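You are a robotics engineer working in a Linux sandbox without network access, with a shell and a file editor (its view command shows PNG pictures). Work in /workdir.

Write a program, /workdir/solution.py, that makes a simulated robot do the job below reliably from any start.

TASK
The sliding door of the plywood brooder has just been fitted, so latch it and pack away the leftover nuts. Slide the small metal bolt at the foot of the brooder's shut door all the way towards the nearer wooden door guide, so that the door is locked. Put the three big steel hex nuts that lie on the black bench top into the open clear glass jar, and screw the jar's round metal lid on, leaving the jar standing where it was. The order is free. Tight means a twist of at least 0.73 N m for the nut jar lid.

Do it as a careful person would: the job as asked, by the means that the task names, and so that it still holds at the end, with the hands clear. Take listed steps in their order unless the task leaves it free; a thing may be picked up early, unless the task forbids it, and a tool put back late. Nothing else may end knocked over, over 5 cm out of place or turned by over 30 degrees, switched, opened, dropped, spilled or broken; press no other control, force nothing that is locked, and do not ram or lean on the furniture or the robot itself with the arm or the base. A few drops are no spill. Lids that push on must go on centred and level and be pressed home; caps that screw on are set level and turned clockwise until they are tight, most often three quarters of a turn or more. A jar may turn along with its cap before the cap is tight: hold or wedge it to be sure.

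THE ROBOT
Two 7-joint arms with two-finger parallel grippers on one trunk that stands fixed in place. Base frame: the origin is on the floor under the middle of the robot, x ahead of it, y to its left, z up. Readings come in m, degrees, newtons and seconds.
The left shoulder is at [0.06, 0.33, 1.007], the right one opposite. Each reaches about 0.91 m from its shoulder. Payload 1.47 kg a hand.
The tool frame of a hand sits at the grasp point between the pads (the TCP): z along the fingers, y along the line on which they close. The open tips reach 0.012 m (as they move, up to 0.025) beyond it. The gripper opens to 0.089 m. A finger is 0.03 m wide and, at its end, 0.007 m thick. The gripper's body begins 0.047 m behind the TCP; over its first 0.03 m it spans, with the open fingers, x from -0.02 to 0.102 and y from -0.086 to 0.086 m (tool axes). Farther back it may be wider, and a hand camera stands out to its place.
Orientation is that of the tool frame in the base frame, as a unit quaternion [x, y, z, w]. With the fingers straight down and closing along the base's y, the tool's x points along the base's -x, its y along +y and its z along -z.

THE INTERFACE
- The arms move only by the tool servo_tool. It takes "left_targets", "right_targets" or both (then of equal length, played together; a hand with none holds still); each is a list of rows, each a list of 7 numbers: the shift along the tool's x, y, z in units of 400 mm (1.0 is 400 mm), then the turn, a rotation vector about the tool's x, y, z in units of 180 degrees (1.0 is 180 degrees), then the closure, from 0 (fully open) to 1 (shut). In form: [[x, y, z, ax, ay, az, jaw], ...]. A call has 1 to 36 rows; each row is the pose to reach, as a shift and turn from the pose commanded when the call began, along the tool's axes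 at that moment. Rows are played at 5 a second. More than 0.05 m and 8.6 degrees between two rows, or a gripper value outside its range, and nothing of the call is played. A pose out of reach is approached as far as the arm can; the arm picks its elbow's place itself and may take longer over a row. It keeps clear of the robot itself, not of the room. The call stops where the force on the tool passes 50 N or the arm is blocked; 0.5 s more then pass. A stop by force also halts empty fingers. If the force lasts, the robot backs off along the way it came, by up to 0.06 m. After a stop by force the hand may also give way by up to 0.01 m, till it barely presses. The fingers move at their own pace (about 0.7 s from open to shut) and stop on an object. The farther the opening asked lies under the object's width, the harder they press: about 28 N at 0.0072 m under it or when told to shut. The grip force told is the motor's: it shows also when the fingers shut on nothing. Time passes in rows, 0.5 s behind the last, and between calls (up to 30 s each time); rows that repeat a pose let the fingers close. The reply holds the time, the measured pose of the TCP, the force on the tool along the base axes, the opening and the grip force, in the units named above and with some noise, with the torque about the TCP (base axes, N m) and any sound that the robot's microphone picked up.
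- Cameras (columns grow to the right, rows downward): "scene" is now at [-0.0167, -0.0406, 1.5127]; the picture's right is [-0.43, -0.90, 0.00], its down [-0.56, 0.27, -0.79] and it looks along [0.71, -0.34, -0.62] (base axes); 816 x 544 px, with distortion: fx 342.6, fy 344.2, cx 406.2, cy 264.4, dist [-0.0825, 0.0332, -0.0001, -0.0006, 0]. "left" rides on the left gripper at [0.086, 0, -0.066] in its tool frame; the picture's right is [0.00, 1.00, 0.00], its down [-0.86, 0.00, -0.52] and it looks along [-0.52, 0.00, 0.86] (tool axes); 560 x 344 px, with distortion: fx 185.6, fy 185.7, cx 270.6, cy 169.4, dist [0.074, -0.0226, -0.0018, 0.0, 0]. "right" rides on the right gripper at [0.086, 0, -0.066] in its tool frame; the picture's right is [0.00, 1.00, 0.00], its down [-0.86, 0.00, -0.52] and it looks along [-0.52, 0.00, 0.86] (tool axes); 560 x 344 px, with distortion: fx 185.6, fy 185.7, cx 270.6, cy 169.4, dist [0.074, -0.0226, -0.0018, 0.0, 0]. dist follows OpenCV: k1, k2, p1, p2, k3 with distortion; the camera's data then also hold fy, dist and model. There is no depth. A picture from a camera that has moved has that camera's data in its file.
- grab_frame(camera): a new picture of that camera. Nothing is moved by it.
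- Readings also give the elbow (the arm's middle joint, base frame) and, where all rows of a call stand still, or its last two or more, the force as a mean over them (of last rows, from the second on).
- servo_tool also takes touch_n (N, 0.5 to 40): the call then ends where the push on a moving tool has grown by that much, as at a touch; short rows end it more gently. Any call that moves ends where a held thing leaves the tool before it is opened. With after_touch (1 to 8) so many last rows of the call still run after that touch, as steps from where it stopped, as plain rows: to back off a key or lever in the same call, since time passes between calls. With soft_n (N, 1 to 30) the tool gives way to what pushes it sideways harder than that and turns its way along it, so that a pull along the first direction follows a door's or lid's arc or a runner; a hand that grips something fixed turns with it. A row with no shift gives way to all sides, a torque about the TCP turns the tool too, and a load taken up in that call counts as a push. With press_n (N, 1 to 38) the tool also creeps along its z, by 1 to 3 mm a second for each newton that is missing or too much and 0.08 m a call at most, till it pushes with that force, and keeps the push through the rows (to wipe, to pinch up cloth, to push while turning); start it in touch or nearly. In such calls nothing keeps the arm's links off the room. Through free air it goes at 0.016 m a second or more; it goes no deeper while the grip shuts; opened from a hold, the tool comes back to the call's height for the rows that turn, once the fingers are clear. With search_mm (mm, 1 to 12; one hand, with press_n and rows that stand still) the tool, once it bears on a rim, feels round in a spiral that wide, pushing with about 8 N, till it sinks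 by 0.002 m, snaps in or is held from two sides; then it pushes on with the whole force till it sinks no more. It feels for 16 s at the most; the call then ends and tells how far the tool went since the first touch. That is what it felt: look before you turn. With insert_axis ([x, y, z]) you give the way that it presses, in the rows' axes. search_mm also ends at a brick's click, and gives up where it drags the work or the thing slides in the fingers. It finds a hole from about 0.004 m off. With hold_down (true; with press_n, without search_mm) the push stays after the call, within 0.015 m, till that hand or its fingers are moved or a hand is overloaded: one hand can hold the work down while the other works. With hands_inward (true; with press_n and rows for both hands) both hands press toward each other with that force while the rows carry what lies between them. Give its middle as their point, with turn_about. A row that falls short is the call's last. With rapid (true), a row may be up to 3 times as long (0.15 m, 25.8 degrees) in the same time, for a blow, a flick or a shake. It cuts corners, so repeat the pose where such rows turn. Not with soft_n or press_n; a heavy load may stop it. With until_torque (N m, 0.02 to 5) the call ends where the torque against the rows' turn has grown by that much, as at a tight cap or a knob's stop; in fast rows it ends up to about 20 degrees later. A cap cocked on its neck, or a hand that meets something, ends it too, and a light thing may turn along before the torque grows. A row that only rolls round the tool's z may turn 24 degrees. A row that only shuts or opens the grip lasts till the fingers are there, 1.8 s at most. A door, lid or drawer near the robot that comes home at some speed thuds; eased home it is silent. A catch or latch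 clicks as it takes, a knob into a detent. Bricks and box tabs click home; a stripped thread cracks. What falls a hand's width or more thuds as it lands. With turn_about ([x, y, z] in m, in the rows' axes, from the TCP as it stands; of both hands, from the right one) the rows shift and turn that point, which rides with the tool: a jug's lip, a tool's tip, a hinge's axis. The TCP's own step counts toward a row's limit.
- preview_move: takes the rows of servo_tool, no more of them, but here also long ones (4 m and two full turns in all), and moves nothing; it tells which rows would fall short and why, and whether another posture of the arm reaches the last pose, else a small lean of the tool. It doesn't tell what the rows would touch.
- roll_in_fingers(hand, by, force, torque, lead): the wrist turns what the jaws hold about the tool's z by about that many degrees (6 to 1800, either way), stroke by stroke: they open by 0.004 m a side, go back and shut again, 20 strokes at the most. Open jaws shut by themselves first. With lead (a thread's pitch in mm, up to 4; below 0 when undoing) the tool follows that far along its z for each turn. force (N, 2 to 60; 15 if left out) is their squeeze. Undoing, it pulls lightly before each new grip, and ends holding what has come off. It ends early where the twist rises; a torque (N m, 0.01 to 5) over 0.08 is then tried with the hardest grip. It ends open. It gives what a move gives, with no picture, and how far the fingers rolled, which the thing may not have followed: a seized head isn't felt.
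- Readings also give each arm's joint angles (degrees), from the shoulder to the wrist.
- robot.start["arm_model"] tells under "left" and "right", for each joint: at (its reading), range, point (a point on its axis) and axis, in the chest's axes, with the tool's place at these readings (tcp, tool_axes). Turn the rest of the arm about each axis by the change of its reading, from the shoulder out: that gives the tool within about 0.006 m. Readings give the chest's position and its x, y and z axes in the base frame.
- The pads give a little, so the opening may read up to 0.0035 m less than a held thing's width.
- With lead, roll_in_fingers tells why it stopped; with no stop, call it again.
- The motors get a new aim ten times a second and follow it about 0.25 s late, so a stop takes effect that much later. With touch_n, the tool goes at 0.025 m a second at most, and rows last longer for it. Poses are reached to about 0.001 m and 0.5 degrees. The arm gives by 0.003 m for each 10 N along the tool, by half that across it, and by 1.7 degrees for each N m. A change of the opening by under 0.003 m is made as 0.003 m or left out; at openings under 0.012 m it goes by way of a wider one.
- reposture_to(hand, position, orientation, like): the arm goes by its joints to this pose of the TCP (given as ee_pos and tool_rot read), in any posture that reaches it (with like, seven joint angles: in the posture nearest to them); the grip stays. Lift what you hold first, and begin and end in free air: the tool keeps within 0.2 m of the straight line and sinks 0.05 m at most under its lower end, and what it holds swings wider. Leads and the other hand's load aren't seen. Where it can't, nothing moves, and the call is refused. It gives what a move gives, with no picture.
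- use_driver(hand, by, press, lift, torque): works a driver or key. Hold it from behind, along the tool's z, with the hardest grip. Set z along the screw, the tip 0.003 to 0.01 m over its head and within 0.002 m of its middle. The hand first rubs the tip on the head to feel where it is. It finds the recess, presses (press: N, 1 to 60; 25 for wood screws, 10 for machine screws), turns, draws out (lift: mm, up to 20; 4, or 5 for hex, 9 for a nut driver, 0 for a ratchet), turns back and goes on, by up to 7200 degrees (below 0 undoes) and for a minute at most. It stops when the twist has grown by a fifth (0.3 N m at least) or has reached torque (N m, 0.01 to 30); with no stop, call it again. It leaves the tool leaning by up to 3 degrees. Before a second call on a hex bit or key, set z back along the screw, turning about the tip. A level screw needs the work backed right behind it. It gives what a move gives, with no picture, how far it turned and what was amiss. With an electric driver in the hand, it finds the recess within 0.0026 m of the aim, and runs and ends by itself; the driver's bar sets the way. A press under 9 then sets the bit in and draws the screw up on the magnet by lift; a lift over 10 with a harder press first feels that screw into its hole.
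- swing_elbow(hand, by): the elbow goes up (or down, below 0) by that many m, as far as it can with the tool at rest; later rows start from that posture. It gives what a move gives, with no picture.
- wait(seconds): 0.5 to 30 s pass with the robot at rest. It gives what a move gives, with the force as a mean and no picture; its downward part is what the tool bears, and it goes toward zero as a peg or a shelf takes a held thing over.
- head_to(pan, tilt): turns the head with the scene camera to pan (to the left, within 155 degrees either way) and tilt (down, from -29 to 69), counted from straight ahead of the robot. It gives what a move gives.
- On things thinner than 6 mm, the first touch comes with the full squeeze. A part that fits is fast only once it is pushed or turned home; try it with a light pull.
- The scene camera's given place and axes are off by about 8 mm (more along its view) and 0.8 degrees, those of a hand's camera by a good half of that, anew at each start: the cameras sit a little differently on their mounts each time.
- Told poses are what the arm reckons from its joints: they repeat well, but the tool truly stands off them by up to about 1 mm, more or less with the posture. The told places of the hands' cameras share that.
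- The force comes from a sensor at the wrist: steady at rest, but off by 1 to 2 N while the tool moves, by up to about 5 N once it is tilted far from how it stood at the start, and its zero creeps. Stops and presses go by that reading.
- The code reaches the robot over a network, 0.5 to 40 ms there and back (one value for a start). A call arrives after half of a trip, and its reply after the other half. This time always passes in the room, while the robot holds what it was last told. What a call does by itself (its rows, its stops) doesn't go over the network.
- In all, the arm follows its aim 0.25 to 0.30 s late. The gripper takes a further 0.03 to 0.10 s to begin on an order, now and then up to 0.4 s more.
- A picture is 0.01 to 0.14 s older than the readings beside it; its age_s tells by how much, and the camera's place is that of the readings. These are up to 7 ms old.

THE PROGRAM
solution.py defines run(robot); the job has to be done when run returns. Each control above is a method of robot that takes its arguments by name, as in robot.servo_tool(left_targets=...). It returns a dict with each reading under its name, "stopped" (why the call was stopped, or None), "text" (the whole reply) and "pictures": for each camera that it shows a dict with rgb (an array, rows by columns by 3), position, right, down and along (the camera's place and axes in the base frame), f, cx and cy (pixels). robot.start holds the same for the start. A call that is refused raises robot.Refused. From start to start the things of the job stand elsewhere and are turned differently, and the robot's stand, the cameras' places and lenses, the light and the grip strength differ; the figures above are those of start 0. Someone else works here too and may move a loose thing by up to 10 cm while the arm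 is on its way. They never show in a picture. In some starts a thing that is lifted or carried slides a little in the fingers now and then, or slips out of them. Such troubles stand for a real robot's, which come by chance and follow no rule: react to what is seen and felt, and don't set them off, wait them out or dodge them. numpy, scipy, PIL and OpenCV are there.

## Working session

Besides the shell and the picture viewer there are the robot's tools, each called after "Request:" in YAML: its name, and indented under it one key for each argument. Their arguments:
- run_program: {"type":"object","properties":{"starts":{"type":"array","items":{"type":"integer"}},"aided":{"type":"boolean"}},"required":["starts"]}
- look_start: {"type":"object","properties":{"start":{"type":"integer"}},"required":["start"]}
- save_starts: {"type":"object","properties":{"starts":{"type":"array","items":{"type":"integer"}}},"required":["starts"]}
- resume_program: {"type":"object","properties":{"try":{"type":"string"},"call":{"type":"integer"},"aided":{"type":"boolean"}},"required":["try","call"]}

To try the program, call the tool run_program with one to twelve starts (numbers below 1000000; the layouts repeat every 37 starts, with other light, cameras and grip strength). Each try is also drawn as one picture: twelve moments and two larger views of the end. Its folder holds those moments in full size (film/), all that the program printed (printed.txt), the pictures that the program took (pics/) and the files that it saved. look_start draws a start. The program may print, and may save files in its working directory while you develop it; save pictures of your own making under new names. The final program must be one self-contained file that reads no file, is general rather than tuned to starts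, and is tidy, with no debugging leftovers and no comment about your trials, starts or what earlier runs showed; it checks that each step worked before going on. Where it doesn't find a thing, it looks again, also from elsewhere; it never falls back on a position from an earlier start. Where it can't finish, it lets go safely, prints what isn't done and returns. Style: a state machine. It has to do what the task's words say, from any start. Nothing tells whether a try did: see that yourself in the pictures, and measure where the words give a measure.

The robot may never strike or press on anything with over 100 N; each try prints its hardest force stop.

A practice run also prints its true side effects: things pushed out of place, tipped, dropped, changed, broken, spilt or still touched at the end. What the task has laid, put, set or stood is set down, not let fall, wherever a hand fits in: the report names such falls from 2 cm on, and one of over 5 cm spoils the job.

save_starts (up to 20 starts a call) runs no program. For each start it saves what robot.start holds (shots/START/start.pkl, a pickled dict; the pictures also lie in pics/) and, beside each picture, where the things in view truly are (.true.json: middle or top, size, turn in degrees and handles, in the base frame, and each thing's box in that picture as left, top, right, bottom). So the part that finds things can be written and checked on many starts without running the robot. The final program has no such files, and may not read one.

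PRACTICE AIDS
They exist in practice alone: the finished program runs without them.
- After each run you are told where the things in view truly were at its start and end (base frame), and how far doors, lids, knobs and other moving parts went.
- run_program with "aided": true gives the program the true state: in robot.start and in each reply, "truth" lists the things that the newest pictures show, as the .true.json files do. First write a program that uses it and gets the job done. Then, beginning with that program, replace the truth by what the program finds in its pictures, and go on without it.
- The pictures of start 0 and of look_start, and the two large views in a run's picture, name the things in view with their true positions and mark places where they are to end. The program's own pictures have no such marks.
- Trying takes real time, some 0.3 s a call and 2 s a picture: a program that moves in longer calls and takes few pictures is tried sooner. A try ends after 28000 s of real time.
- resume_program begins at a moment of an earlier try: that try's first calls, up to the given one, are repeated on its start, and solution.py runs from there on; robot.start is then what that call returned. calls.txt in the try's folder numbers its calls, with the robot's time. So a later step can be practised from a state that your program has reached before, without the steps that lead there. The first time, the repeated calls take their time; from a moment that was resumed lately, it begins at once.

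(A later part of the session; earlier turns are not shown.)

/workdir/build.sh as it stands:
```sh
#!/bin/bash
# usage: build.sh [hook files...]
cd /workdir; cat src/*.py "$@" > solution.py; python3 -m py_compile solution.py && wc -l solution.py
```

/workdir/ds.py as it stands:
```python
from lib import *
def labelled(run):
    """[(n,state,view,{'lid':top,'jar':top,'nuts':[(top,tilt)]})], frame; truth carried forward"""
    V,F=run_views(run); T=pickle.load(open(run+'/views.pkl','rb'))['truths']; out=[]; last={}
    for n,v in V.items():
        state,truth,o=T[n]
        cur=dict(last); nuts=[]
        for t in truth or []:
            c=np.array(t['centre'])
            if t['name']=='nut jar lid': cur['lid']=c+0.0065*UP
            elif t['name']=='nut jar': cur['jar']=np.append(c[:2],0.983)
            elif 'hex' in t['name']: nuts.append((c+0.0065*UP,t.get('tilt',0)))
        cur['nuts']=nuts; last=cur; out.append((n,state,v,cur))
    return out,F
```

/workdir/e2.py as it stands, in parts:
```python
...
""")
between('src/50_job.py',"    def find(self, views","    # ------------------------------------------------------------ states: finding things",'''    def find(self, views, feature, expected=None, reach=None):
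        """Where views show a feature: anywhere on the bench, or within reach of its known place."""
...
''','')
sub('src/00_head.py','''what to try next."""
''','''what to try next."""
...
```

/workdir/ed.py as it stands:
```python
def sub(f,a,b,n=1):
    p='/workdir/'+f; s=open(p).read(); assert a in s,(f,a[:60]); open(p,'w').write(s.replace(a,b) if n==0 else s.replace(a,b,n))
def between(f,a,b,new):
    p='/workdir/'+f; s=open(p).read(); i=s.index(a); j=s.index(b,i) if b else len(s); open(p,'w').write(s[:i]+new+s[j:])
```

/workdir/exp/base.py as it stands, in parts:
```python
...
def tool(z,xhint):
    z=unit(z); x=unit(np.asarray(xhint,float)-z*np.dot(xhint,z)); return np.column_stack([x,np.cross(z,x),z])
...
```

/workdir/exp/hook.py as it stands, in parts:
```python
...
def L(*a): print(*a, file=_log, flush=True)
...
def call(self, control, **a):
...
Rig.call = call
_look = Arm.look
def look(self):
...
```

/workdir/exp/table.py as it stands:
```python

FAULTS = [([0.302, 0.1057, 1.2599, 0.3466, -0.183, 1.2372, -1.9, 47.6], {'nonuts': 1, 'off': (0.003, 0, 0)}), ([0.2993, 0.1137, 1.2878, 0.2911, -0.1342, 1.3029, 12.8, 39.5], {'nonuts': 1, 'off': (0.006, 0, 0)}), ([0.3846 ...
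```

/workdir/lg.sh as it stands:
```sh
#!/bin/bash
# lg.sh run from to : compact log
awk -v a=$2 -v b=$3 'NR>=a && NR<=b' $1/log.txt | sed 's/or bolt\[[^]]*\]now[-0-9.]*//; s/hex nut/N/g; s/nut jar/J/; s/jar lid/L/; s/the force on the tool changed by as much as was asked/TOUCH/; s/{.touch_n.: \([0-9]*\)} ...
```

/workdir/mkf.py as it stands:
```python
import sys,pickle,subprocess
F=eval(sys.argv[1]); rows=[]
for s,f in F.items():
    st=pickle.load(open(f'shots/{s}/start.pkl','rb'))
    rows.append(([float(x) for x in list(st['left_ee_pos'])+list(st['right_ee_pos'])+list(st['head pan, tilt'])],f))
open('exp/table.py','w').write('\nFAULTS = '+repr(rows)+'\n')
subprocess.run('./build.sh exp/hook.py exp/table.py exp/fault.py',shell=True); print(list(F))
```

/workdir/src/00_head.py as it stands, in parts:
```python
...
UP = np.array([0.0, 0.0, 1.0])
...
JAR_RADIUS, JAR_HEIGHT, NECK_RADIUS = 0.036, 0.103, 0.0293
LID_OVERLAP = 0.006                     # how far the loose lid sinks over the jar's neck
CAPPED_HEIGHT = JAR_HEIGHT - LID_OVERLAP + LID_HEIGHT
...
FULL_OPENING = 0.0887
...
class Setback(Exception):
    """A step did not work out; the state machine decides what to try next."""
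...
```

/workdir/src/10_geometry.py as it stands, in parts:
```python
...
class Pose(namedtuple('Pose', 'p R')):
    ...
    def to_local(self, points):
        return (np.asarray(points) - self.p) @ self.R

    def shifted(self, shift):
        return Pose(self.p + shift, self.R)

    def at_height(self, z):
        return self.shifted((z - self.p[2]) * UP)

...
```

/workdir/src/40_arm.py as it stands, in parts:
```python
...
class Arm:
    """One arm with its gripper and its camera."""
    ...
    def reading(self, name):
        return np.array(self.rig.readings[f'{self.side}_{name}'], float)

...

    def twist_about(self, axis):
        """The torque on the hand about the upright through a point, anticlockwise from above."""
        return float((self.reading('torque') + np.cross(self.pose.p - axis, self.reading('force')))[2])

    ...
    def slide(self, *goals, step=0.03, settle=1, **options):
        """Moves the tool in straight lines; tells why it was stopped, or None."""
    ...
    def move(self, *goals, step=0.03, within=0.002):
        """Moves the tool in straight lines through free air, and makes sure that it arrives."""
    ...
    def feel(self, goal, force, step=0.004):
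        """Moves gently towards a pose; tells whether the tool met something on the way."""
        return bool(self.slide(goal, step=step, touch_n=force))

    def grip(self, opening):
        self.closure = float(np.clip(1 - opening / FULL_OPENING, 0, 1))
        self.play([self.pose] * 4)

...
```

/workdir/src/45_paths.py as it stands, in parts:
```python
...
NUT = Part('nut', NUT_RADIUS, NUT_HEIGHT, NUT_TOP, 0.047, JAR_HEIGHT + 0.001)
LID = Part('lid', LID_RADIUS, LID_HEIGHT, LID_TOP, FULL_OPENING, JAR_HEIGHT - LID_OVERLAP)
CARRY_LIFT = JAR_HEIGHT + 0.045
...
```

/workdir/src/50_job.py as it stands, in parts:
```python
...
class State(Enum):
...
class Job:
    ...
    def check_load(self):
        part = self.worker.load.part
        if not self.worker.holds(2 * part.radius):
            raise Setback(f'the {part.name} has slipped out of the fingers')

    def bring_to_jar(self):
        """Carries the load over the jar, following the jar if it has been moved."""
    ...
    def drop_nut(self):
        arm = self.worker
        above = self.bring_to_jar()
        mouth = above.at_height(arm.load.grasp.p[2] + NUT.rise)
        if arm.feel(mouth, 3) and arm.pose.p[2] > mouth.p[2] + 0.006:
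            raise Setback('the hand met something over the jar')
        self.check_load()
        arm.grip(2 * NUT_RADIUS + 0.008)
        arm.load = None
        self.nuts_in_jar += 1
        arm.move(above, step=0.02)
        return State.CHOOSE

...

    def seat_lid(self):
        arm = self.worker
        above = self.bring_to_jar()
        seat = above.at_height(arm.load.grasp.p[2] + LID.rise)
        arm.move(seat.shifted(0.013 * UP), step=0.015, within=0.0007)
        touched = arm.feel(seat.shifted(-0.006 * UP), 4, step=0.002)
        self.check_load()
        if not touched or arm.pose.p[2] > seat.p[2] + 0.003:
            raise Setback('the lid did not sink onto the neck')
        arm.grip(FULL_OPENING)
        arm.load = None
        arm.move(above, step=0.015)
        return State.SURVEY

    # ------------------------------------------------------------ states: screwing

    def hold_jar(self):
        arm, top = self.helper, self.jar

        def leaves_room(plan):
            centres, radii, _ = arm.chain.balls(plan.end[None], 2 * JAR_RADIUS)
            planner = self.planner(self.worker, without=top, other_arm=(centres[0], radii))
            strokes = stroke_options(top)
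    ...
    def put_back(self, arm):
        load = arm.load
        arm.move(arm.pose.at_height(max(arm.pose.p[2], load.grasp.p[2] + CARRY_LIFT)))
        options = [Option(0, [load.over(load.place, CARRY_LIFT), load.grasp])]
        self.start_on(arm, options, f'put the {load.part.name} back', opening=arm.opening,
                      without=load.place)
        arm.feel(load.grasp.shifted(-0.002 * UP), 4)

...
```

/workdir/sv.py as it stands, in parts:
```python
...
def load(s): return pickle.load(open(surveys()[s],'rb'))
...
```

Request:
run_program:
  starts: [1,2,3,6,7]
  aided: true

```text
start 1: the program ran to its end; ended at 289 s after 151 calls; force stops 0; side effects: nut jar was pushed out of place; picture: runs/023_start1/film.png
truly, at the start (base frame, m): brooder door bolt middle [0.666, -0.143, 0.916], slid to 0.022 (shut 0.0, open 0.022); m-sixteen hex nut middle [0.621, 0.013, 0.886], turned -135.0 degrees; nut jar middle [0.501, 0.02, 0.931], turned -135.0 degrees; m-sixteen hex nut middle [0.677, 0.069, 0.886], turned -135.0 degrees; m-sixteen hex nut middle [0.536, -0.086, 0.886], turned -135.0 degrees; brooder door middle [0.729, -0.108, 1.038], slid to -0.0 (shut 0.0, open 0.25)
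truly, at the end (base frame, m): brooder door bolt middle [0.666, -0.143, 0.916], slid to 0.022 (shut 0.0, open 0.022); m-sixteen hex nut middle [0.621, 0.013, 0.886], turned -135.0 degrees; nut jar middle [0.597, 0.121, 0.931], turned -155.0 degrees; m-sixteen hex nut middle [0.677, 0.069, 0.886], turned -135.0 degrees; m-sixteen hex nut middle [0.536, -0.086, 0.886], turned -135.0 degrees; nut jar lid middle [0.597, 0.121, 0.981], turned -48.0 degrees; brooder door middle [0.729, -0.108, 1.038], slid to -0.0 (shut 0.0, open 0.25); vice jaw middle [0.521, 0.197, 0.821], slid to 0.096 (shut 0.0, open 0.1); vice handle middle [0.505, 0.213, 0.747], turned to 4320.0 degrees (shut 0.0, open 4500.0)
truly, parts that move: brooder door bolt slides from 0 (shut) to 22 (open) mm: 22 at the start, 22 to 22 on the way, 22 at the end; brooder door slides from 0 (shut) to 250 (open) mm: -0 at the start, -0 to -0 on the way, -0 at the end; vice jaw slides from 0 (shut) to 100 (open) mm: 96 at the start, 96 to 96 on the way, 96 at the end; vice handle turns from 0 (shut) to 4500 (open) degrees: 4320 at the start, 4320 to 4320 on the way, 4320 at the end
SEAT_LID: the lid did not sink onto the neck
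SEAT_LID: the lid did not sink onto the neck
Done: door latched, nuts in the jar, lid tightened to 0.86 N m.

start 2: the program ran to its end; ended at 236 s after 121 calls; force stops 0; side effects: none; picture: runs/023_start2/film.png
truly, at the start (base frame, m): brooder door bolt middle [0.689, -0.12, 0.916], slid to 0.022 (shut 0.0, open 0.022); m-sixteen hex nut middle [0.643, 0.035, 0.886], turned -135.0 degrees; nut jar middle [0.523, 0.043, 0.931], turned -135.0 degrees; m-sixteen hex nut middle [0.7, 0.092, 0.886], turned -135.0 degrees; m-sixteen hex nut middle [0.559, -0.064, 0.886], turned -135.0 degrees
truly, at the end (base frame, m): brooder door bolt middle [0.689, -0.12, 0.916], slid to 0.022 (shut 0.0, open 0.022); m-sixteen hex nut middle [0.643, 0.035, 0.886], turned -135.0 degrees; nut jar middle [0.523, 0.042, 0.931], turned -136.0 degrees; m-sixteen hex nut middle [0.7, 0.092, 0.886], turned -135.0 degrees; m-sixteen hex nut middle [0.559, -0.064, 0.886], turned -135.0 degrees; nut jar lid middle [0.523, 0.042, 0.981], turned -34.0 degrees; brooder door middle [0.752, -0.085, 1.038], slid to -0.0 (shut 0.0, open 0.25); vice jaw middle [0.557, 0.232, 0.821], slid to 0.096 (shut 0.0, open 0.1); vice handle middle [0.54, 0.249, 0.747], turned to 4320.0 degrees (shut 0.0, open 4500.0)
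truly, parts that move: brooder door bolt slides from 0 (shut) to 22 (open) mm: 22 at the start, 22 to 22 on the way, 22 at the end; brooder door slides from 0 (shut) to 250 (open) mm: -0 at the start, -0 to -0 on the way, -0 at the end; vice jaw slides from 0 (shut) to 100 (open) mm: 96 at the start, 96 to 96 on the way, 96 at the end; vice handle turns from 0 (shut) to 4500 (open) degrees: 4320 at the start, 4320 to 4320 on the way, 4320 at the end
SEAT_LID: the lid did not sink onto the neck
Done: door latched, nuts in the jar, lid tightened to 1.00 N m.

start 3: the program ran to its end; ended at 171 s after 85 calls; force stops 0; side effects: none; picture: runs/023_start3/film.png
truly, at the start (base frame, m): brooder door bolt middle [0.632, -0.247, 0.916], slid to 0.022 (shut 0.0, open 0.022); m-sixteen hex nut middle [0.587, -0.092, 0.886], turned -135.0 degrees; nut jar middle [0.467, -0.085, 0.931], turned -135.0 degrees; m-sixteen hex nut middle [0.643, -0.035, 0.886], turned -135.0 degrees; m-sixteen hex nut middle [0.502, -0.191, 0.886], turned -135.0 degrees; nut jar lid middle [0.566, 0.014, 0.886], turned -135.0 degrees; vice jaw middle [0.592, 0.197, 0.821], slid to 0.096 (shut 0.0, open 0.1); brooder door middle [0.695, -0.213, 1.038], slid to -0.0 (shut 0.0, open 0.25)
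truly, at the end (base frame, m): brooder door bolt middle [0.632, -0.247, 0.916], slid to 0.022 (shut 0.0, open 0.022); m-sixteen hex nut middle [0.587, -0.092, 0.886], turned -135.0 degrees; nut jar middle [0.468, -0.085, 0.931], turned -136.0 degrees; m-sixteen hex nut middle [0.643, -0.035, 0.886], turned -135.0 degrees; m-sixteen hex nut middle [0.502, -0.191, 0.886], turned -135.0 degrees; nut jar lid middle [0.468, -0.085, 0.981], turned -49.0 degrees; brooder door middle [0.695, -0.213, 1.038], slid to -0.0 (shut 0.0, open 0.25); vice jaw middle [0.592, 0.197, 0.821], slid to 0.096 (shut 0.0, open 0.1)
truly, parts that move: brooder door bolt slides from 0 (shut) to 22 (open) mm: 22 at the start, 22 to 22 on the way, 22 at the end; vice jaw slides from 0 (shut) to 100 (open) mm: 96 at the start, 96 to 96 on the way, 96 at the end; brooder door slides from 0 (shut) to 250 (open) mm: -0 at the start, -0 to -0 on the way, -0 at the end; vice handle turns from 0 (shut) to 4500 (open) degrees: 4320 at the start, 4320 to 4320 on the way, 4320 at the end
Done: door latched, nuts in the jar, lid tightened to 0.97 N m.

start 6: the program ran to its end; ended at 174 s after 94 calls; force stops 0; side effects: none; picture: runs/023_start6/film.png
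truly, at the start (base frame, m): brooder door bolt middle [0.739, -0.141, 0.916], slid to 0.022 (shut 0.0, open 0.022); m-sixteen hex nut middle [0.693, 0.014, 0.886], turned -135.0 degrees; nut jar middle [0.573, 0.021, 0.931], turned -135.0 degrees; m-sixteen hex nut middle [0.75, 0.071, 0.886], turned -135.0 degrees; m-sixteen hex nut middle [0.608, -0.085, 0.886], turned -135.0 degrees; vice jaw middle [0.592, 0.197, 0.821], slid to 0.096 (shut 0.0, open 0.1)
truly, at the end (base frame, m): brooder door bolt middle [0.739, -0.141, 0.916], slid to 0.022 (shut 0.0, open 0.022); m-sixteen hex nut middle [0.693, 0.014, 0.886], turned -135.0 degrees; nut jar middle [0.572, 0.022, 0.931], turned -146.0 degrees; m-sixteen hex nut middle [0.75, 0.071, 0.886], turned -135.0 degrees; m-sixteen hex nut middle [0.608, -0.085, 0.886], turned -135.0 degrees; nut jar lid middle [0.572, 0.022, 0.981], turned -43.0 degrees; brooder door middle [0.801, -0.106, 1.038], slid to -0.0 (shut 0.0, open 0.25); vice jaw middle [0.592, 0.197, 0.821], slid to 0.096 (shut 0.0, open 0.1); vice handle middle [0.576, 0.214, 0.747], turned to 4320.0 degrees (shut 0.0, open 4500.0)
truly, parts that move: brooder door bolt slides from 0 (shut) to 22 (open) mm: 22 at the start, 22 to 22 on the way, 22 at the end; vice jaw slides from 0 (shut) to 100 (open) mm: 96 at the start, 96 to 96 on the way, 96 at the end; brooder door slides from 0 (shut) to 250 (open) mm: -0 at the start, -0 to -0 on the way, -0 at the end; vice handle turns from 0 (shut) to 4500 (open) degrees: 4320 at the start, 4320 to 4320 on the way, 4320 at the end
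SEAT_LID: the lid has slipped out of the fingers
Done: door latched, nuts in the jar, lid tightened to 0.95 N m.

start 7: the program ran to its end; ended at 521 s after 250 calls; force stops 0; side effects: none; picture: runs/023_start7/film.png
truly, at the start (base frame, m): brooder door bolt middle [0.722, -0.323, 0.916], slid to 0.022 (shut 0.0, open 0.022); m-sixteen hex nut middle [0.677, -0.167, 0.886], turned -135.0 degrees; nut jar middle [0.557, -0.16, 0.931], turned -135.0 degrees; m-sixteen hex nut middle [0.733, -0.111, 0.886], turned -135.0 degrees; m-sixteen hex nut middle [0.592, -0.266, 0.886], turned -135.0 degrees; nut jar lid middle [0.655, -0.061, 0.886], turned -135.0 degrees
truly, at the end (base frame, m): brooder door bolt middle [0.722, -0.323, 0.916], slid to 0.022 (shut 0.0, open 0.022); m-sixteen hex nut middle [0.677, -0.167, 0.886], turned -135.0 degrees; nut jar middle [0.557, -0.16, 0.931], turned -135.0 degrees; m-sixteen hex nut middle [0.733, -0.111, 0.886], turned -135.0 degrees; m-sixteen hex nut middle [0.592, -0.266, 0.886], turned -135.0 degrees; nut jar lid middle [0.7, -0.05, 0.886], turned 16.0 degrees; brooder door middle [0.785, -0.288, 1.038], slid to -0.0 (shut 0.0, open 0.25); vice jaw middle [0.592, 0.126, 0.821], slid to 0.096 (shut 0.0, open 0.1); plywood brooder middle [0.95, -0.114, 1.198], turned -135.0 degrees; vice handle middle [0.576, 0.143, 0.747], turned to 4320.0 degrees (shut 0.0, open 4500.0); nest box lid middle [0.994, 0.212, 1.206], turned -135.0 degrees; ash offcut middle [0.679, 0.0, 0.6], turned -142.0 degrees
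truly, parts that move: brooder door bolt slides from 0 (shut) to 22 (open) mm: 22 at the start, 22 to 22 on the way, 22 at the end; brooder door slides from 0 (shut) to 250 (open) mm: -0 at the start, -0 to -0 on the way, -0 at the end; vice jaw slides from 0 (shut) to 100 (open) mm: 96 at the start, 96 to 96 on the way, 96 at the end; vice handle turns from 0 (shut) to 4500 (open) degrees: 4320 at the start, 4320 to 4320 on the way, 4320 at the end
SEAT_LID: the lid has slipped out of the fingers
SEAT_LID: the lid did not sink onto the neck
SEAT_LID: the lid did not sink onto the neck
SEAT_LID: the lid did not sink onto the neck
SEAT_LID: the lid did not sink onto the neck
SEAT_LID: the lid did not sink onto the neck
SEAT_LID: the lid did not sink onto the neck
SEAT_LID: the lid did not sink onto the neck
SEAT_LID: the lid did not sink onto the neck
Not done: the lid is not on the jar; the lid is not tight.
```

```bash
cd /workdir && grep -n "== seat_lid" runs/023_start1/log.txt; n=$(grep -n "== fetch_lid" runs/023_start1/log.txt | head -1 | cut -d: -f1); ./lg.sh runs/023_start1 $n $((n+115)) 190 | sed 's/N\[[^]]*\]//g'
```

```text
35:== seat_lid #16 t35 worker left
87:== seat_lid #47 t99 worker left
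== fetch_lid #9 t17 worker left
  #10 t21 l n4  [.0460 .2163 1.1221] F [.4 .3 -.1] Tz -.02 o.0888 g0  
   plan cost .05 route 0 az 315 lean 0
  #11 t23 l n5  [.1381 .2319 1.0479] F [-.2 -.1 .1] Tz .00 o.0888 g0  
  #12 pic left   J[-.001 .232 .931]y-135   L[.139 .232 .886]y-135
   see jar 1 .26
   see lid 1 .012 [.1379 .2323 .8930].99
  #13 t25 l n3  [.1372 .2325 1.0006] F [-.2 .2 .0] Tz .00 o.0888 g0  
  #14 t31 l n27 tn5 [.1386 .2326 .8998] F [-.3 .3 .0] Tz .00 o.0888 g0  
  #15 t33 l n4  [.1386 .2326 .9001] F [-.2 .2 .9] Tz .01 o.0740 g28  
  #16 t35 l n9  [.1390 .2327 1.0478] F [-.1 .1 -.3] Tz .00 o.0740 g28  
== seat_lid #16 t35 worker left
   plan cost .08 route 0 az 315 lean -0
  #17 t37 l n8  [-.0428 .2707 1.0692] F [.0 .0 .0] Tz -.01 o.0740 g28  
  #18 pic left   J[-.001 .232 .931]y-135   L[-.042 .271 1.055]y-135
   see jar 1 .15 [-.0021 .2318 .9830]1.00
  #19 t39 l n5  [.0017 .2300 1.0473] F [-.3 .1 -.3] Tz .00 o.0740 g28  
  #20 t40 l n4  [.0005 .2301 1.0106] F [-.6 -.1 .0] Tz .01 o.0732 g28  
  #21 t42 l n11 tn4 [.0007 .2298 1.0005] F [-.1 -.2 .4] Tz .00 o.0732 g28 stopped in row 8 (left hand): the force on the tool changed by as much 
!!  the lid did not sink onto the neck
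== recover #21 t42 worker left
  #22 t44 r n4  [-.4757 .1134 1.2001] F [.2 -.1 -.2] Tz .00 o.0888 g0  
  #23 t45 l n3  [.0006 .2303 1.0481] F [-.4 -.1 .0] Tz .01 o.0732 g28  
   plan cost .08 route 0 az 315 lean -0
  #24 t47 l n6  [.1405 .2311 1.0481] F [.0 .0 -.3] Tz .00 o.0732 g28  
  #25 t55 l n36 tn4 [.1406 .2301 .9058] F [-.1 -.2 .0] Tz .00 o.0732 g28  
  #26 t56 l n3 tn4 [.1411 .2304 .8986] F [-.2 -.1 .0] Tz .01 o.0732 g28  
  #27 t58 l n4  [.1411 .2304 .8986] F [-.1 -.1 .2] Tz .00 o.0888 g0  
  #28 t60 l n12  [.1405 .2309 1.0450] F [.0 -.3 -.1] Tz .00 o.0888 g0  
  #29 t62 l n4  [.1405 .2308 1.0449] F [.2 -.2 -.1] Tz .00 o.0888 g0  
== make_room #29 t62 worker left
   plan cost .06 route 0 az 135 lean 0
  #30 t63 r n2  [-.4758 .1133 1.2001] F [-.1 -.1 -.3] Tz .00 o.0888 g0  
== survey #30 t63 worker left
   plan cost .59 route 0 az 150 lean 5
  #31 t69 l n24  [-.0109 .2413 1.1602] F [-.3 .1 .1] Tz .01 o.0888 g0  
  #32 pic left   J[-.001 .232 .931]y-135   L[.141 .231 .886]y-127
   plan cost 1.80 route 1 az 45 lean -5
  #33 t71 repos l n0  [-.0092 .2273 1.1236] F [-.2 -.1 -.1] Tz .00 o.0888 g0  
  #34 t73 repos l n0  [.0025 .2154 1.1003] F [-.1 -.2 .0] Tz .00 o.0888 g0  
  #35 t75 repos l n0  [.0255 .2073 1.0909] F [.1 -.1 .1] Tz .01 o.0888 g0  
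  #36 t77 repos l n0  [.0655 .2056 1.0939] F [-.1 -.0 .2] Tz -.01 o.0888 g0  
  #37 t78 l n2  [.0653 .2055 1.0937] F [.1 -.1 .2] Tz -.01 o.0888 g0  
  #38 pic left   J[-.001 .232 .931]y-135   L[.141 .231 .886]y-127
   plan cost .37 route 0 az 325 lean -15
  #39 t81 l n12  [.0392 .2143 1.1212] F [.4 .2 .0] Tz -.02 o.0888 g0  
  #40 pic left   J[-.001 .232 .931]y-135   L[.141 .231 .886]y-127
   see lid 3 .26 [.1404 .2308 .8930].99
   see jar 3 .26 [-.0022 .2321 .9830].91
   see nut 3 .26 [-.0525 .1322 .8930].87 [.0776 .1426 .8930].87 [.1577 .1427 .8930].85
   stock nuts [] lid [.1404 .2308 .8930] jar [-.0022 .2321 .9830] False
== choose #40 t81 worker left
== fetch_lid #40 t81 worker left
  #41 t85 l n4  [.0393 .2143 1.1212] F [.3 .3 .0] Tz -.02 o.0888 g0  
   plan cost .05 route 0 az 315 lean 0
  #42 t87 l n6  [.1396 .2319 1.0473] F [-.1 -.1 .0] Tz .01 o.0888 g0  
  #43 pic left   J[-.001 .232 .931]y-135   L[.141 .231 .886]y-127
   see jar 1 .26
   see lid 1 .012 [.1408 .2305 .8930].97
  #44 t89 l n3  [.1408 .2303 1.0006] F [-.3 -.0 .1] Tz .00 o.0888 g0  
  #45 t95 l n27 tn5 [.1419 .2304 .9005] F [-.1 -.3 .1] Tz .01 o.0888 g0  
  #46 t97 l n4  [.1417 .2304 .9005] F [-.0 .1 .0] Tz .00 o.0732 g28  
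  #47 t99 l n9  [.1420 .2303 1.0480] F [-.5 -.2 .1] Tz .01 o.0732 g28  
== seat_lid #47 t99 worker left
   plan cost .08 route 0 az 315 lean -0
  #48 t102 l n8  [-.0426 .2715 1.0683] F [-.1 .1 .0] Tz .00 o.0728 g28  
  #49 pic left   J[-.001 .232 .931]y-135   L[-.042 .272 1.059]t1y-126
   see jar 1 .15 [-.0021 .2319 .9830]1.00
  #50 t103 l n5  [-.0007 .2319 1.0493] F [.4 .0 -.2] Tz .00 o.0728 g28  
  #51 t105 l n4  [-.0016 .2315 1.0096] F [-.4 -.1 .0] Tz .00 o.0728 g28  
  #52 t106 l n2  [-.0005 .2324 1.0108] F [-.1 -.2 -.2] Tz .00 o.0728 g28  
  #53 t107 l n2  [-.0012 .2315 1.0106] F [.1 .1 -.4] Tz .01 o.0728 g28  
  #54 t110 l n11 tn4 [-.0015 .2322 .9928] F [.9 -.9 2.3] Tz .01 o.0728 g28  
!!  the lid did not sink onto the neck
== recover #54 t110 worker left
  #55 t111 l n3  [-.0021 .2320 1.0473] F [-.1 .1 -1.9] Tz .00 o.0728 g28  
   plan cost .07 route 0 az 315 lean -0
  #56 t112 l n6  [.1425 .2307 1.0490] F [.1 .1 -1.7] Tz .00 o.0728 g28  
  #57 t116 l n36 tn4 [.1419 .2306 .9932] F [-.2 -.1 -1.6] Tz .00 o.0728 g28 stopped in row 16 (left hand): the force on the tool changed by as muc 
  #58 t118 l n4  [.1417 .2306 .9933] F [-.3 -.0 .0] Tz .00 o.0888 g0  
  #59 t120 l n6  [.1413 .2305 1.0448] F [.1 -.1 -.2] Tz .00 o.0888 g0  
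  #60 t121 l n4  [.1415 .2306 1.0447] F [.2 -.1 .1] Tz .00 o.0888 g0  
  #61 t122 r n4  [-.4761 .1127 1.2002] F [-.2 -.2 -.1] Tz .01 o.0888 g0  
== make_room #61 t122 worker left
   plan cost .06 route 0 az 135 lean 0
  #62 t124 r n2  [-.4761 .1127 1.2002] F [-.1 -.1 -.1] Tz .01 o.0888 g0  
== survey #62 t124 worker left
   plan cost 1.14 route 0 az 70 lean 5
  #63 t128 l n17  [.0872 .2759 1.1611] F [-.1 .1 -.1] Tz .01 o.0888 g0  
  #64 pic left   J[.143 .231 .931]y-135   L[.143 .231 .984]y-126
   plan cost .35 route 0 az 355 lean -15
  #65 t131 l n12  [.0319 .2019 1.0907] F [-.0 .1 .0] Tz .00 o.0888 g0  
  #66 pic left   J[.143 .231 .931]y-135   L[.143 .231 .984]y-126
   plan cost .24 route 0 az 275 lean -15
  #67 t134 l n12  [.0579 .2260 1.1217] F [.2 -.1 .3] Tz -.01 o.0888 g0  
  #68 pic left   J[.143 .231 .931]y-135   L[.143 .231 .984]y-126
   see lid 3 .26
   see capped jar 3 .26 [.1421 .2308 .9900].96
   see nut 3 .26 [-.0527 .1321 .8930].89 [.0776 .1425 .8930].88 [.1578 .1428 .8930].84
   stock nuts [] lid None jar [.1421 .2308 .9900] True
== choose #68 t134 worker left
== hold_jar #68 t134 worker left
   plan cost 1.18 route 0 az 345 lean -10
  #69 t139 l n11  [.1245 .2359 1.1681] F [.1 .1 .1] Tz .00 o.0888 g0  
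  #70 pic left   J[.143 .231 .931]y-135   L[.143 .231 .984]y-126
  #71 t140 r n4  [-.4761 .1127 1.2002] F [-.2 -.4 -.1] Tz .00 o.0888 g0  
   plan cost 2.91 route 2 az 305 lean -86
  #72 t143 repos r n0  [-.3187 .0999 1.2233] F [-.4 -.4 -.2] Tz .02 o.0888 g0  
  #73 t146 repos r n0  [-.1407 .1597 1.2071] F [-.5 -.6 .1] Tz .06 o.0888 g0  
  #74 t148 repos r n0  [.0122 .2976 1.1016] F [-.5 -.9 .3] Tz .12 o.0888 g0  
  #75 t150 repos r n0  [.0814 .3182 1.0399] F [-.5 -1.1 .5] Tz .16 o.0888 g0  
  #76 t151 r n2  [.0803 .3177 1.0388] F [-.6 -1.0 .4] Tz .15 o.0888 g0  
  #77 pic left   J[.143 .231 .931]y-135   L[.143 .231 .984]y-126
   see capped jar 1 .012 [.1422 .2309 .9900].99
  #78 t153 r n7  [.0920 .3027 .9379] F [-.6 -.8 .4] Tz .14 o.0888 g0  
  #79 pic left   J[.143 .231 .931]y-135   L[.143 .231 .984]y-126
```

View /workdir/runs/023_start1/film.png

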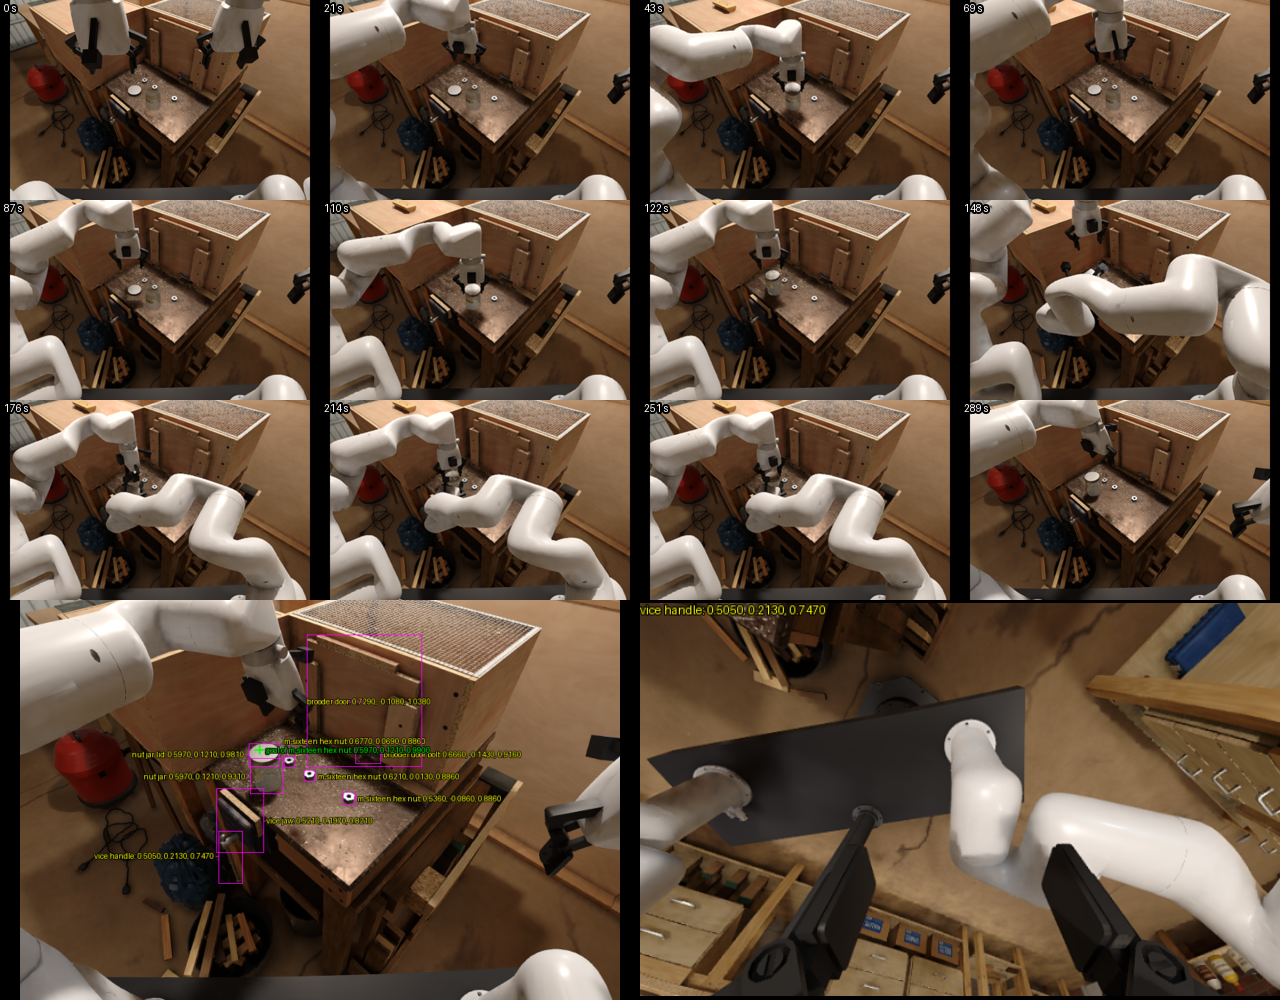

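```bash
cd /workdir && cat > e3.py <<'EOF'
from ed import *
between('src/50_job.py',"    def seat_lid(self):","    # ------------------------------------------------------------ states: screwing",'''    def seat_lid(self):
        """Lowers the lid onto the neck; it has taken if a light pull brings the jar's weight along."""
        arm = self.worker
        above = self.bring_to_jar()
        seat = above.shifted((LID.rise - CARRY_LIFT) * UP)
        arm.move(seat.shifted(0.016 * UP), step=0.015, within=0.0007)
        lid_alone = arm.weigh()
        arm.feel(seat.shifted(-0.012 * UP), 4, step=0.002)
        self.check_load()
        resting = arm.pose
        arm.slide(resting.shifted(0.004 * UP), step=0.002)
        if arm.weigh() - lid_alone < 0.5 * JAR_WEIGHT:
            raise Setback('the lid has not taken on the neck')
        arm.load = None
        arm.slide(resting, step=0.002)
        arm.grip(FULL_OPENING)
        arm.move(above, step=0.015)
        return State.SURVEY

''')
sub('src/00_head.py',"LID_OVERLAP =","JAR_WEIGHT = 1.9                        # N, when empty\nLID_OVERLAP =")
sub('src/40_arm.py',"    def twist_about(self, axis):",'''    def weigh(self):
        """The downward force on the hand, at rest."""
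        self.rig.call('wait', seconds=1.0)
        return -self.reading('force')[2]

    def twist_about(self, axis):''')
sub('src/50_job.py',"mouth = above.at_height(arm.load.grasp.p[2] + NUT.rise)","mouth = above.shifted((NUT.rise - CARRY_LIFT) * UP)")
sub('src/50_job.py',"arm.feel(load.grasp.shifted(-0.002 * UP), 4)","arm.feel(load.grasp.shifted(-0.005 * UP), 4)")
sub('exp/hook.py',"_look = Arm.look","_weigh = Arm.weigh\ndef weigh(self):\n    w = _weigh(self); L('   weight', round(w, 2)); return w\nArm.weigh = weigh\n_look = Arm.look")
EOF
python3 e3.py; for r in runs/0{12,13,20}_*; do grep -h -A0 '!!' $r/log.txt | sed "s|^|$r |"; grep -B12 'slipped' $r/log.txt | grep -c '== fetch_nut' >/dev/null; done; for r in runs/020_*; do awk -v r=$r '/== fetch_nut/{n++} /slipped/{print r, "nut fetch no", n}' $r/log.txt; done;  for r in runs/01[0-3]_*; do awk -v r=$r '/== fetch_nut/{n++} /slipped/{print r, "nut fetch no", n}' $r/log.txt; done; grep -o "pic left.*" runs/023_start7/log.txt | sed 's/hex nut\[[^]]*\]//g' | sed -n '8,14p'
```

```text
runs/012_start14 !!  the bolt has gone only 1 mm
runs/012_start14 --
runs/012_start14 !!  the bolt has gone only 1 mm
runs/012_start14 --
runs/012_start14 !!  the bolt has gone only 2 mm
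runs/012_start14 --
runs/012_start14 !!  the bolt has gone only 3 mm
runs/012_start14 --
runs/012_start14 !!  the bolt has gone only 4 mm
runs/012_start14 --
runs/012_start14 !!  the bolt has gone only 5 mm
runs/012_start14 --
runs/012_start14 !!  the bolt has gone only 6 mm
runs/012_start14 --
runs/012_start14 !!  the bolt has gone only 6 mm
runs/012_start14 --
runs/012_start14 !!  the bolt has gone only 8 mm
runs/012_start19 !!  the right arm has no clear way to a viewpoint
runs/012_start19 --
runs/012_start19 !!  the left arm has no clear way to a viewpoint
runs/012_start19 --
runs/012_start19 !!  the right arm has no clear way to a viewpoint
runs/012_start19 --
runs/012_start19 !!  the left arm has no clear way to a viewpoint
runs/012_start19 --
runs/012_start19 !!  the right arm did not reach the posture asked
runs/012_start19 --
runs/012_start19 !!  the right arm has no clear way to a viewpoint
runs/012_start19 --
runs/012_start19 !!  the left arm has no clear way to a viewpoint
runs/012_start19 --
runs/012_start19 !!  the right arm has no clear way to a viewpoint
runs/012_start19 --
runs/012_start19 !!  the left arm has no clear way to a viewpoint
runs/012_start19 --
runs/012_start19 !!  the right arm has no clear way to a viewpoint
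runs/012_start19 --
runs/012_start19 !!  the left arm has no clear way to a viewpoint
runs/012_start19 --
runs/012_start19 !!  the right arm has no clear way to a viewpoint
runs/012_start19 --
runs/012_start19 !!  the left arm has no clear way to a viewpoint
runs/012_start19 --
runs/012_start19 !!  the right arm has no clear way to a viewpoint
runs/012_start19 --
runs/012_start19 !!  the left arm has no clear way to a viewpoint
runs/012_start19 --
runs/012_start19 !!  the right arm has no clear way to a viewpoint
runs/012_start19 --
runs/012_start19 !!  the left arm has no clear way to a viewpoint
runs/012_start19 --
runs/012_start19 !!  the right arm has no clear way to a viewpoint
runs/012_start34 !!  the bolt has gone only 17 mm
runs/012_start34 --
runs/012_start34 !!  the right hand was stopped in row 9 (right hand): the held thing left the tool; the commanded pose is now the measured one
runs/012_start5 !!  the left hand fell short by 0.047 m
runs/012_start9 !!  the bolt has gone only 1 mm
runs/012_start9 --
runs/012_start9 !!  the right hand fell short by 0.010 m
runs/012_start9 --
runs/012_start9 !!  the bolt has gone only 3 mm
runs/012_start9 --
runs/012_start9 !!  the right hand fell short by 0.009 m
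runs/012_start9 --
runs/012_start9 !!  the bolt has gone only 2 mm
runs/012_start9 --
runs/012_start9 !!  the right hand fell short by 0.009 m
runs/012_start9 --
runs/012_start9 !!  the bolt has gone only 4 mm
runs/012_start9 --
runs/012_start9 !!  the right hand fell short by 0.005 m
runs/012_start9 --
runs/012_start9 !!  the bolt has gone only 4 mm
runs/012_start9 --
runs/012_start9 !!  the right hand fell short by 0.009 m
runs/012_start9 --
runs/012_start9 !!  the bolt has gone only 6 mm
runs/012_start9 --
runs/012_start9 !!  the right hand fell short by 0.006 m
runs/012_start9 --
runs/012_start9 !!  the bolt has gone only 7 mm
runs/012_start9 --
runs/012_start9 !!  the right hand fell short by 0.006 m
runs/012_start9 --
runs/012_start9 !!  the bolt has gone only 8 mm
runs/012_start9 --
runs/012_start9 !!  the right hand fell short by 0.006 m
runs/012_start9 --
runs/012_start9 !!  the bolt has gone only 9 mm
runs/013_start14 !!  the left hand fell short by 0.025 m
runs/013_start14 --
runs/013_start14 !!  the jar is not seen where it was
runs/013_start5 !!  the brooder is not clearly seen
runs/020_start103 !!  the left hand was stopped in row 8 (left hand): the held thing left the tool; the commanded pose is now the measured one
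runs/020_start105 !!  the left hand was stopped in row 6 (left hand): the held thing left the tool; the commanded pose is now the measured one
runs/020_start105 --
runs/020_start105 !!  the left hand was stopped in row 4 (left hand): the held thing left the tool; the commanded pose is now the measured one
runs/020_start105 --
runs/020_start105 !!  the left hand was stopped in row 6 (left hand): the held thing left the tool; the commanded pose is now the measured one
runs/020_start106 !!  the right hand was stopped in row 9 (right hand): the held thing left the tool; the commanded pose is now the measured one
runs/020_start107 !!  the right hand was stopped in row 5 (right hand): the held thing left the tool; the commanded pose is now the measured one
runs/020_start108 !!  the brooder is not clearly seen
runs/020_start108 --
runs/020_start108 !!  the brooder is not clearly seen
runs/020_start108 --
runs/020_start108 !!  the brooder is not clearly seen
```

```bash
cd /workdir && for r in runs/01[0-3]_* runs/020_*; do awk -v r=$r '/== /{s=$2} /== fetch_nut/{n++} /!!.*left the tool/{print r, s, "fetch no", n}' $r/log.txt; done; grep -o "#[0-9]* pic left.*" runs/023_start7/log.txt | sed 's/hex nut\[[^]]*\]//g;s/or bolt.*now[0-9.]*//' | sed -n '6,11p'
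cat > t22.py <<'EOF'
# natural slides of the lid in the fingers: lid truth minus tcp at the sight picture
from ds import *
for run in sorted(glob.glob('runs/02*')):
    try: D,F=labelled(run)
    except Exception as e: continue
    o=[]
    for n,state,v,t in D:
        if state=='seat_lid' and 'lid' in t: o.append(np.round(v.tool.to_local(t['lid'])*1000,1).tolist())
    print(run[5:],o)
EOF
python3 t22.py
```

```text
runs/012_start34 fetch_nut fetch no 2
runs/020_start103 fetch_nut fetch no 2
runs/020_start105 fetch_nut fetch no 1
runs/020_start105 fetch_nut fetch no 3
runs/020_start105 fetch_nut fetch no 4
runs/020_start106 fetch_nut fetch no 2
runs/020_start107 fetch_nut fetch no 1
020_start101 [[1.0, -0.0, 7.6]]
020_start102 [[-5.2, 0.2, 9.2]]
020_start103 [[0.0, -0.5, 7.2]]
020_start104 [[-3.9, -0.3, 10.4]]
020_start105 [[-5.1, 0.4, 7.5]]
020_start106 [[-3.3, 0.3, 10.6]]
020_start107 [[-3.4, -0.2, 7.8]]
020_start108 [[-0.2, -0.4, 6.3]]
020_start109 [[-2.8, -0.2, 8.9]]
020_start110 [[-4.3, 1.6, 10.4]]
020_start111 [[-0.3, -0.5, 7.1]]
020_start112 [[-0.3, -0.1, 8.2]]
023_start1 [[0.3, -0.2, 7.7], [-0.2, -0.5, 2.8]]
023_start2 [[-0.8, -0.4, 7.3], [-0.3, -0.3, 6.7]]
023_start3 [[1.7, -0.3, 8.0]]
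023_start6 [[-4.1, -0.1, 9.9]]
023_start7 [[-4.3, 0.6, 14.5], [-7.0, -0.2, 10.0], [-7.5, -0.1, 11.0], [-6.2, -0.5, 10.9], [-7.4, 0.2, 10.0], [-7.9, 0.3, 10.5], [-8.7, -0.1, 10.1], [-7.5, 0.1, 12.4], [-8.8, 0.1, 9.7]]
```

```bash
cd /workdir && python3 mkf.py "{1:dict(nonuts=1,off=(0.003,0,0)),2:dict(edge=315),10:dict(edge=0),11:dict(nonuts=1,off=(0.0015,0,0.005)),13:dict(belief=('FETCH_NUT','nut',0.06,-0.05))}"
```

```text
1594 solution.py
[1, 2, 10, 11, 13]
```

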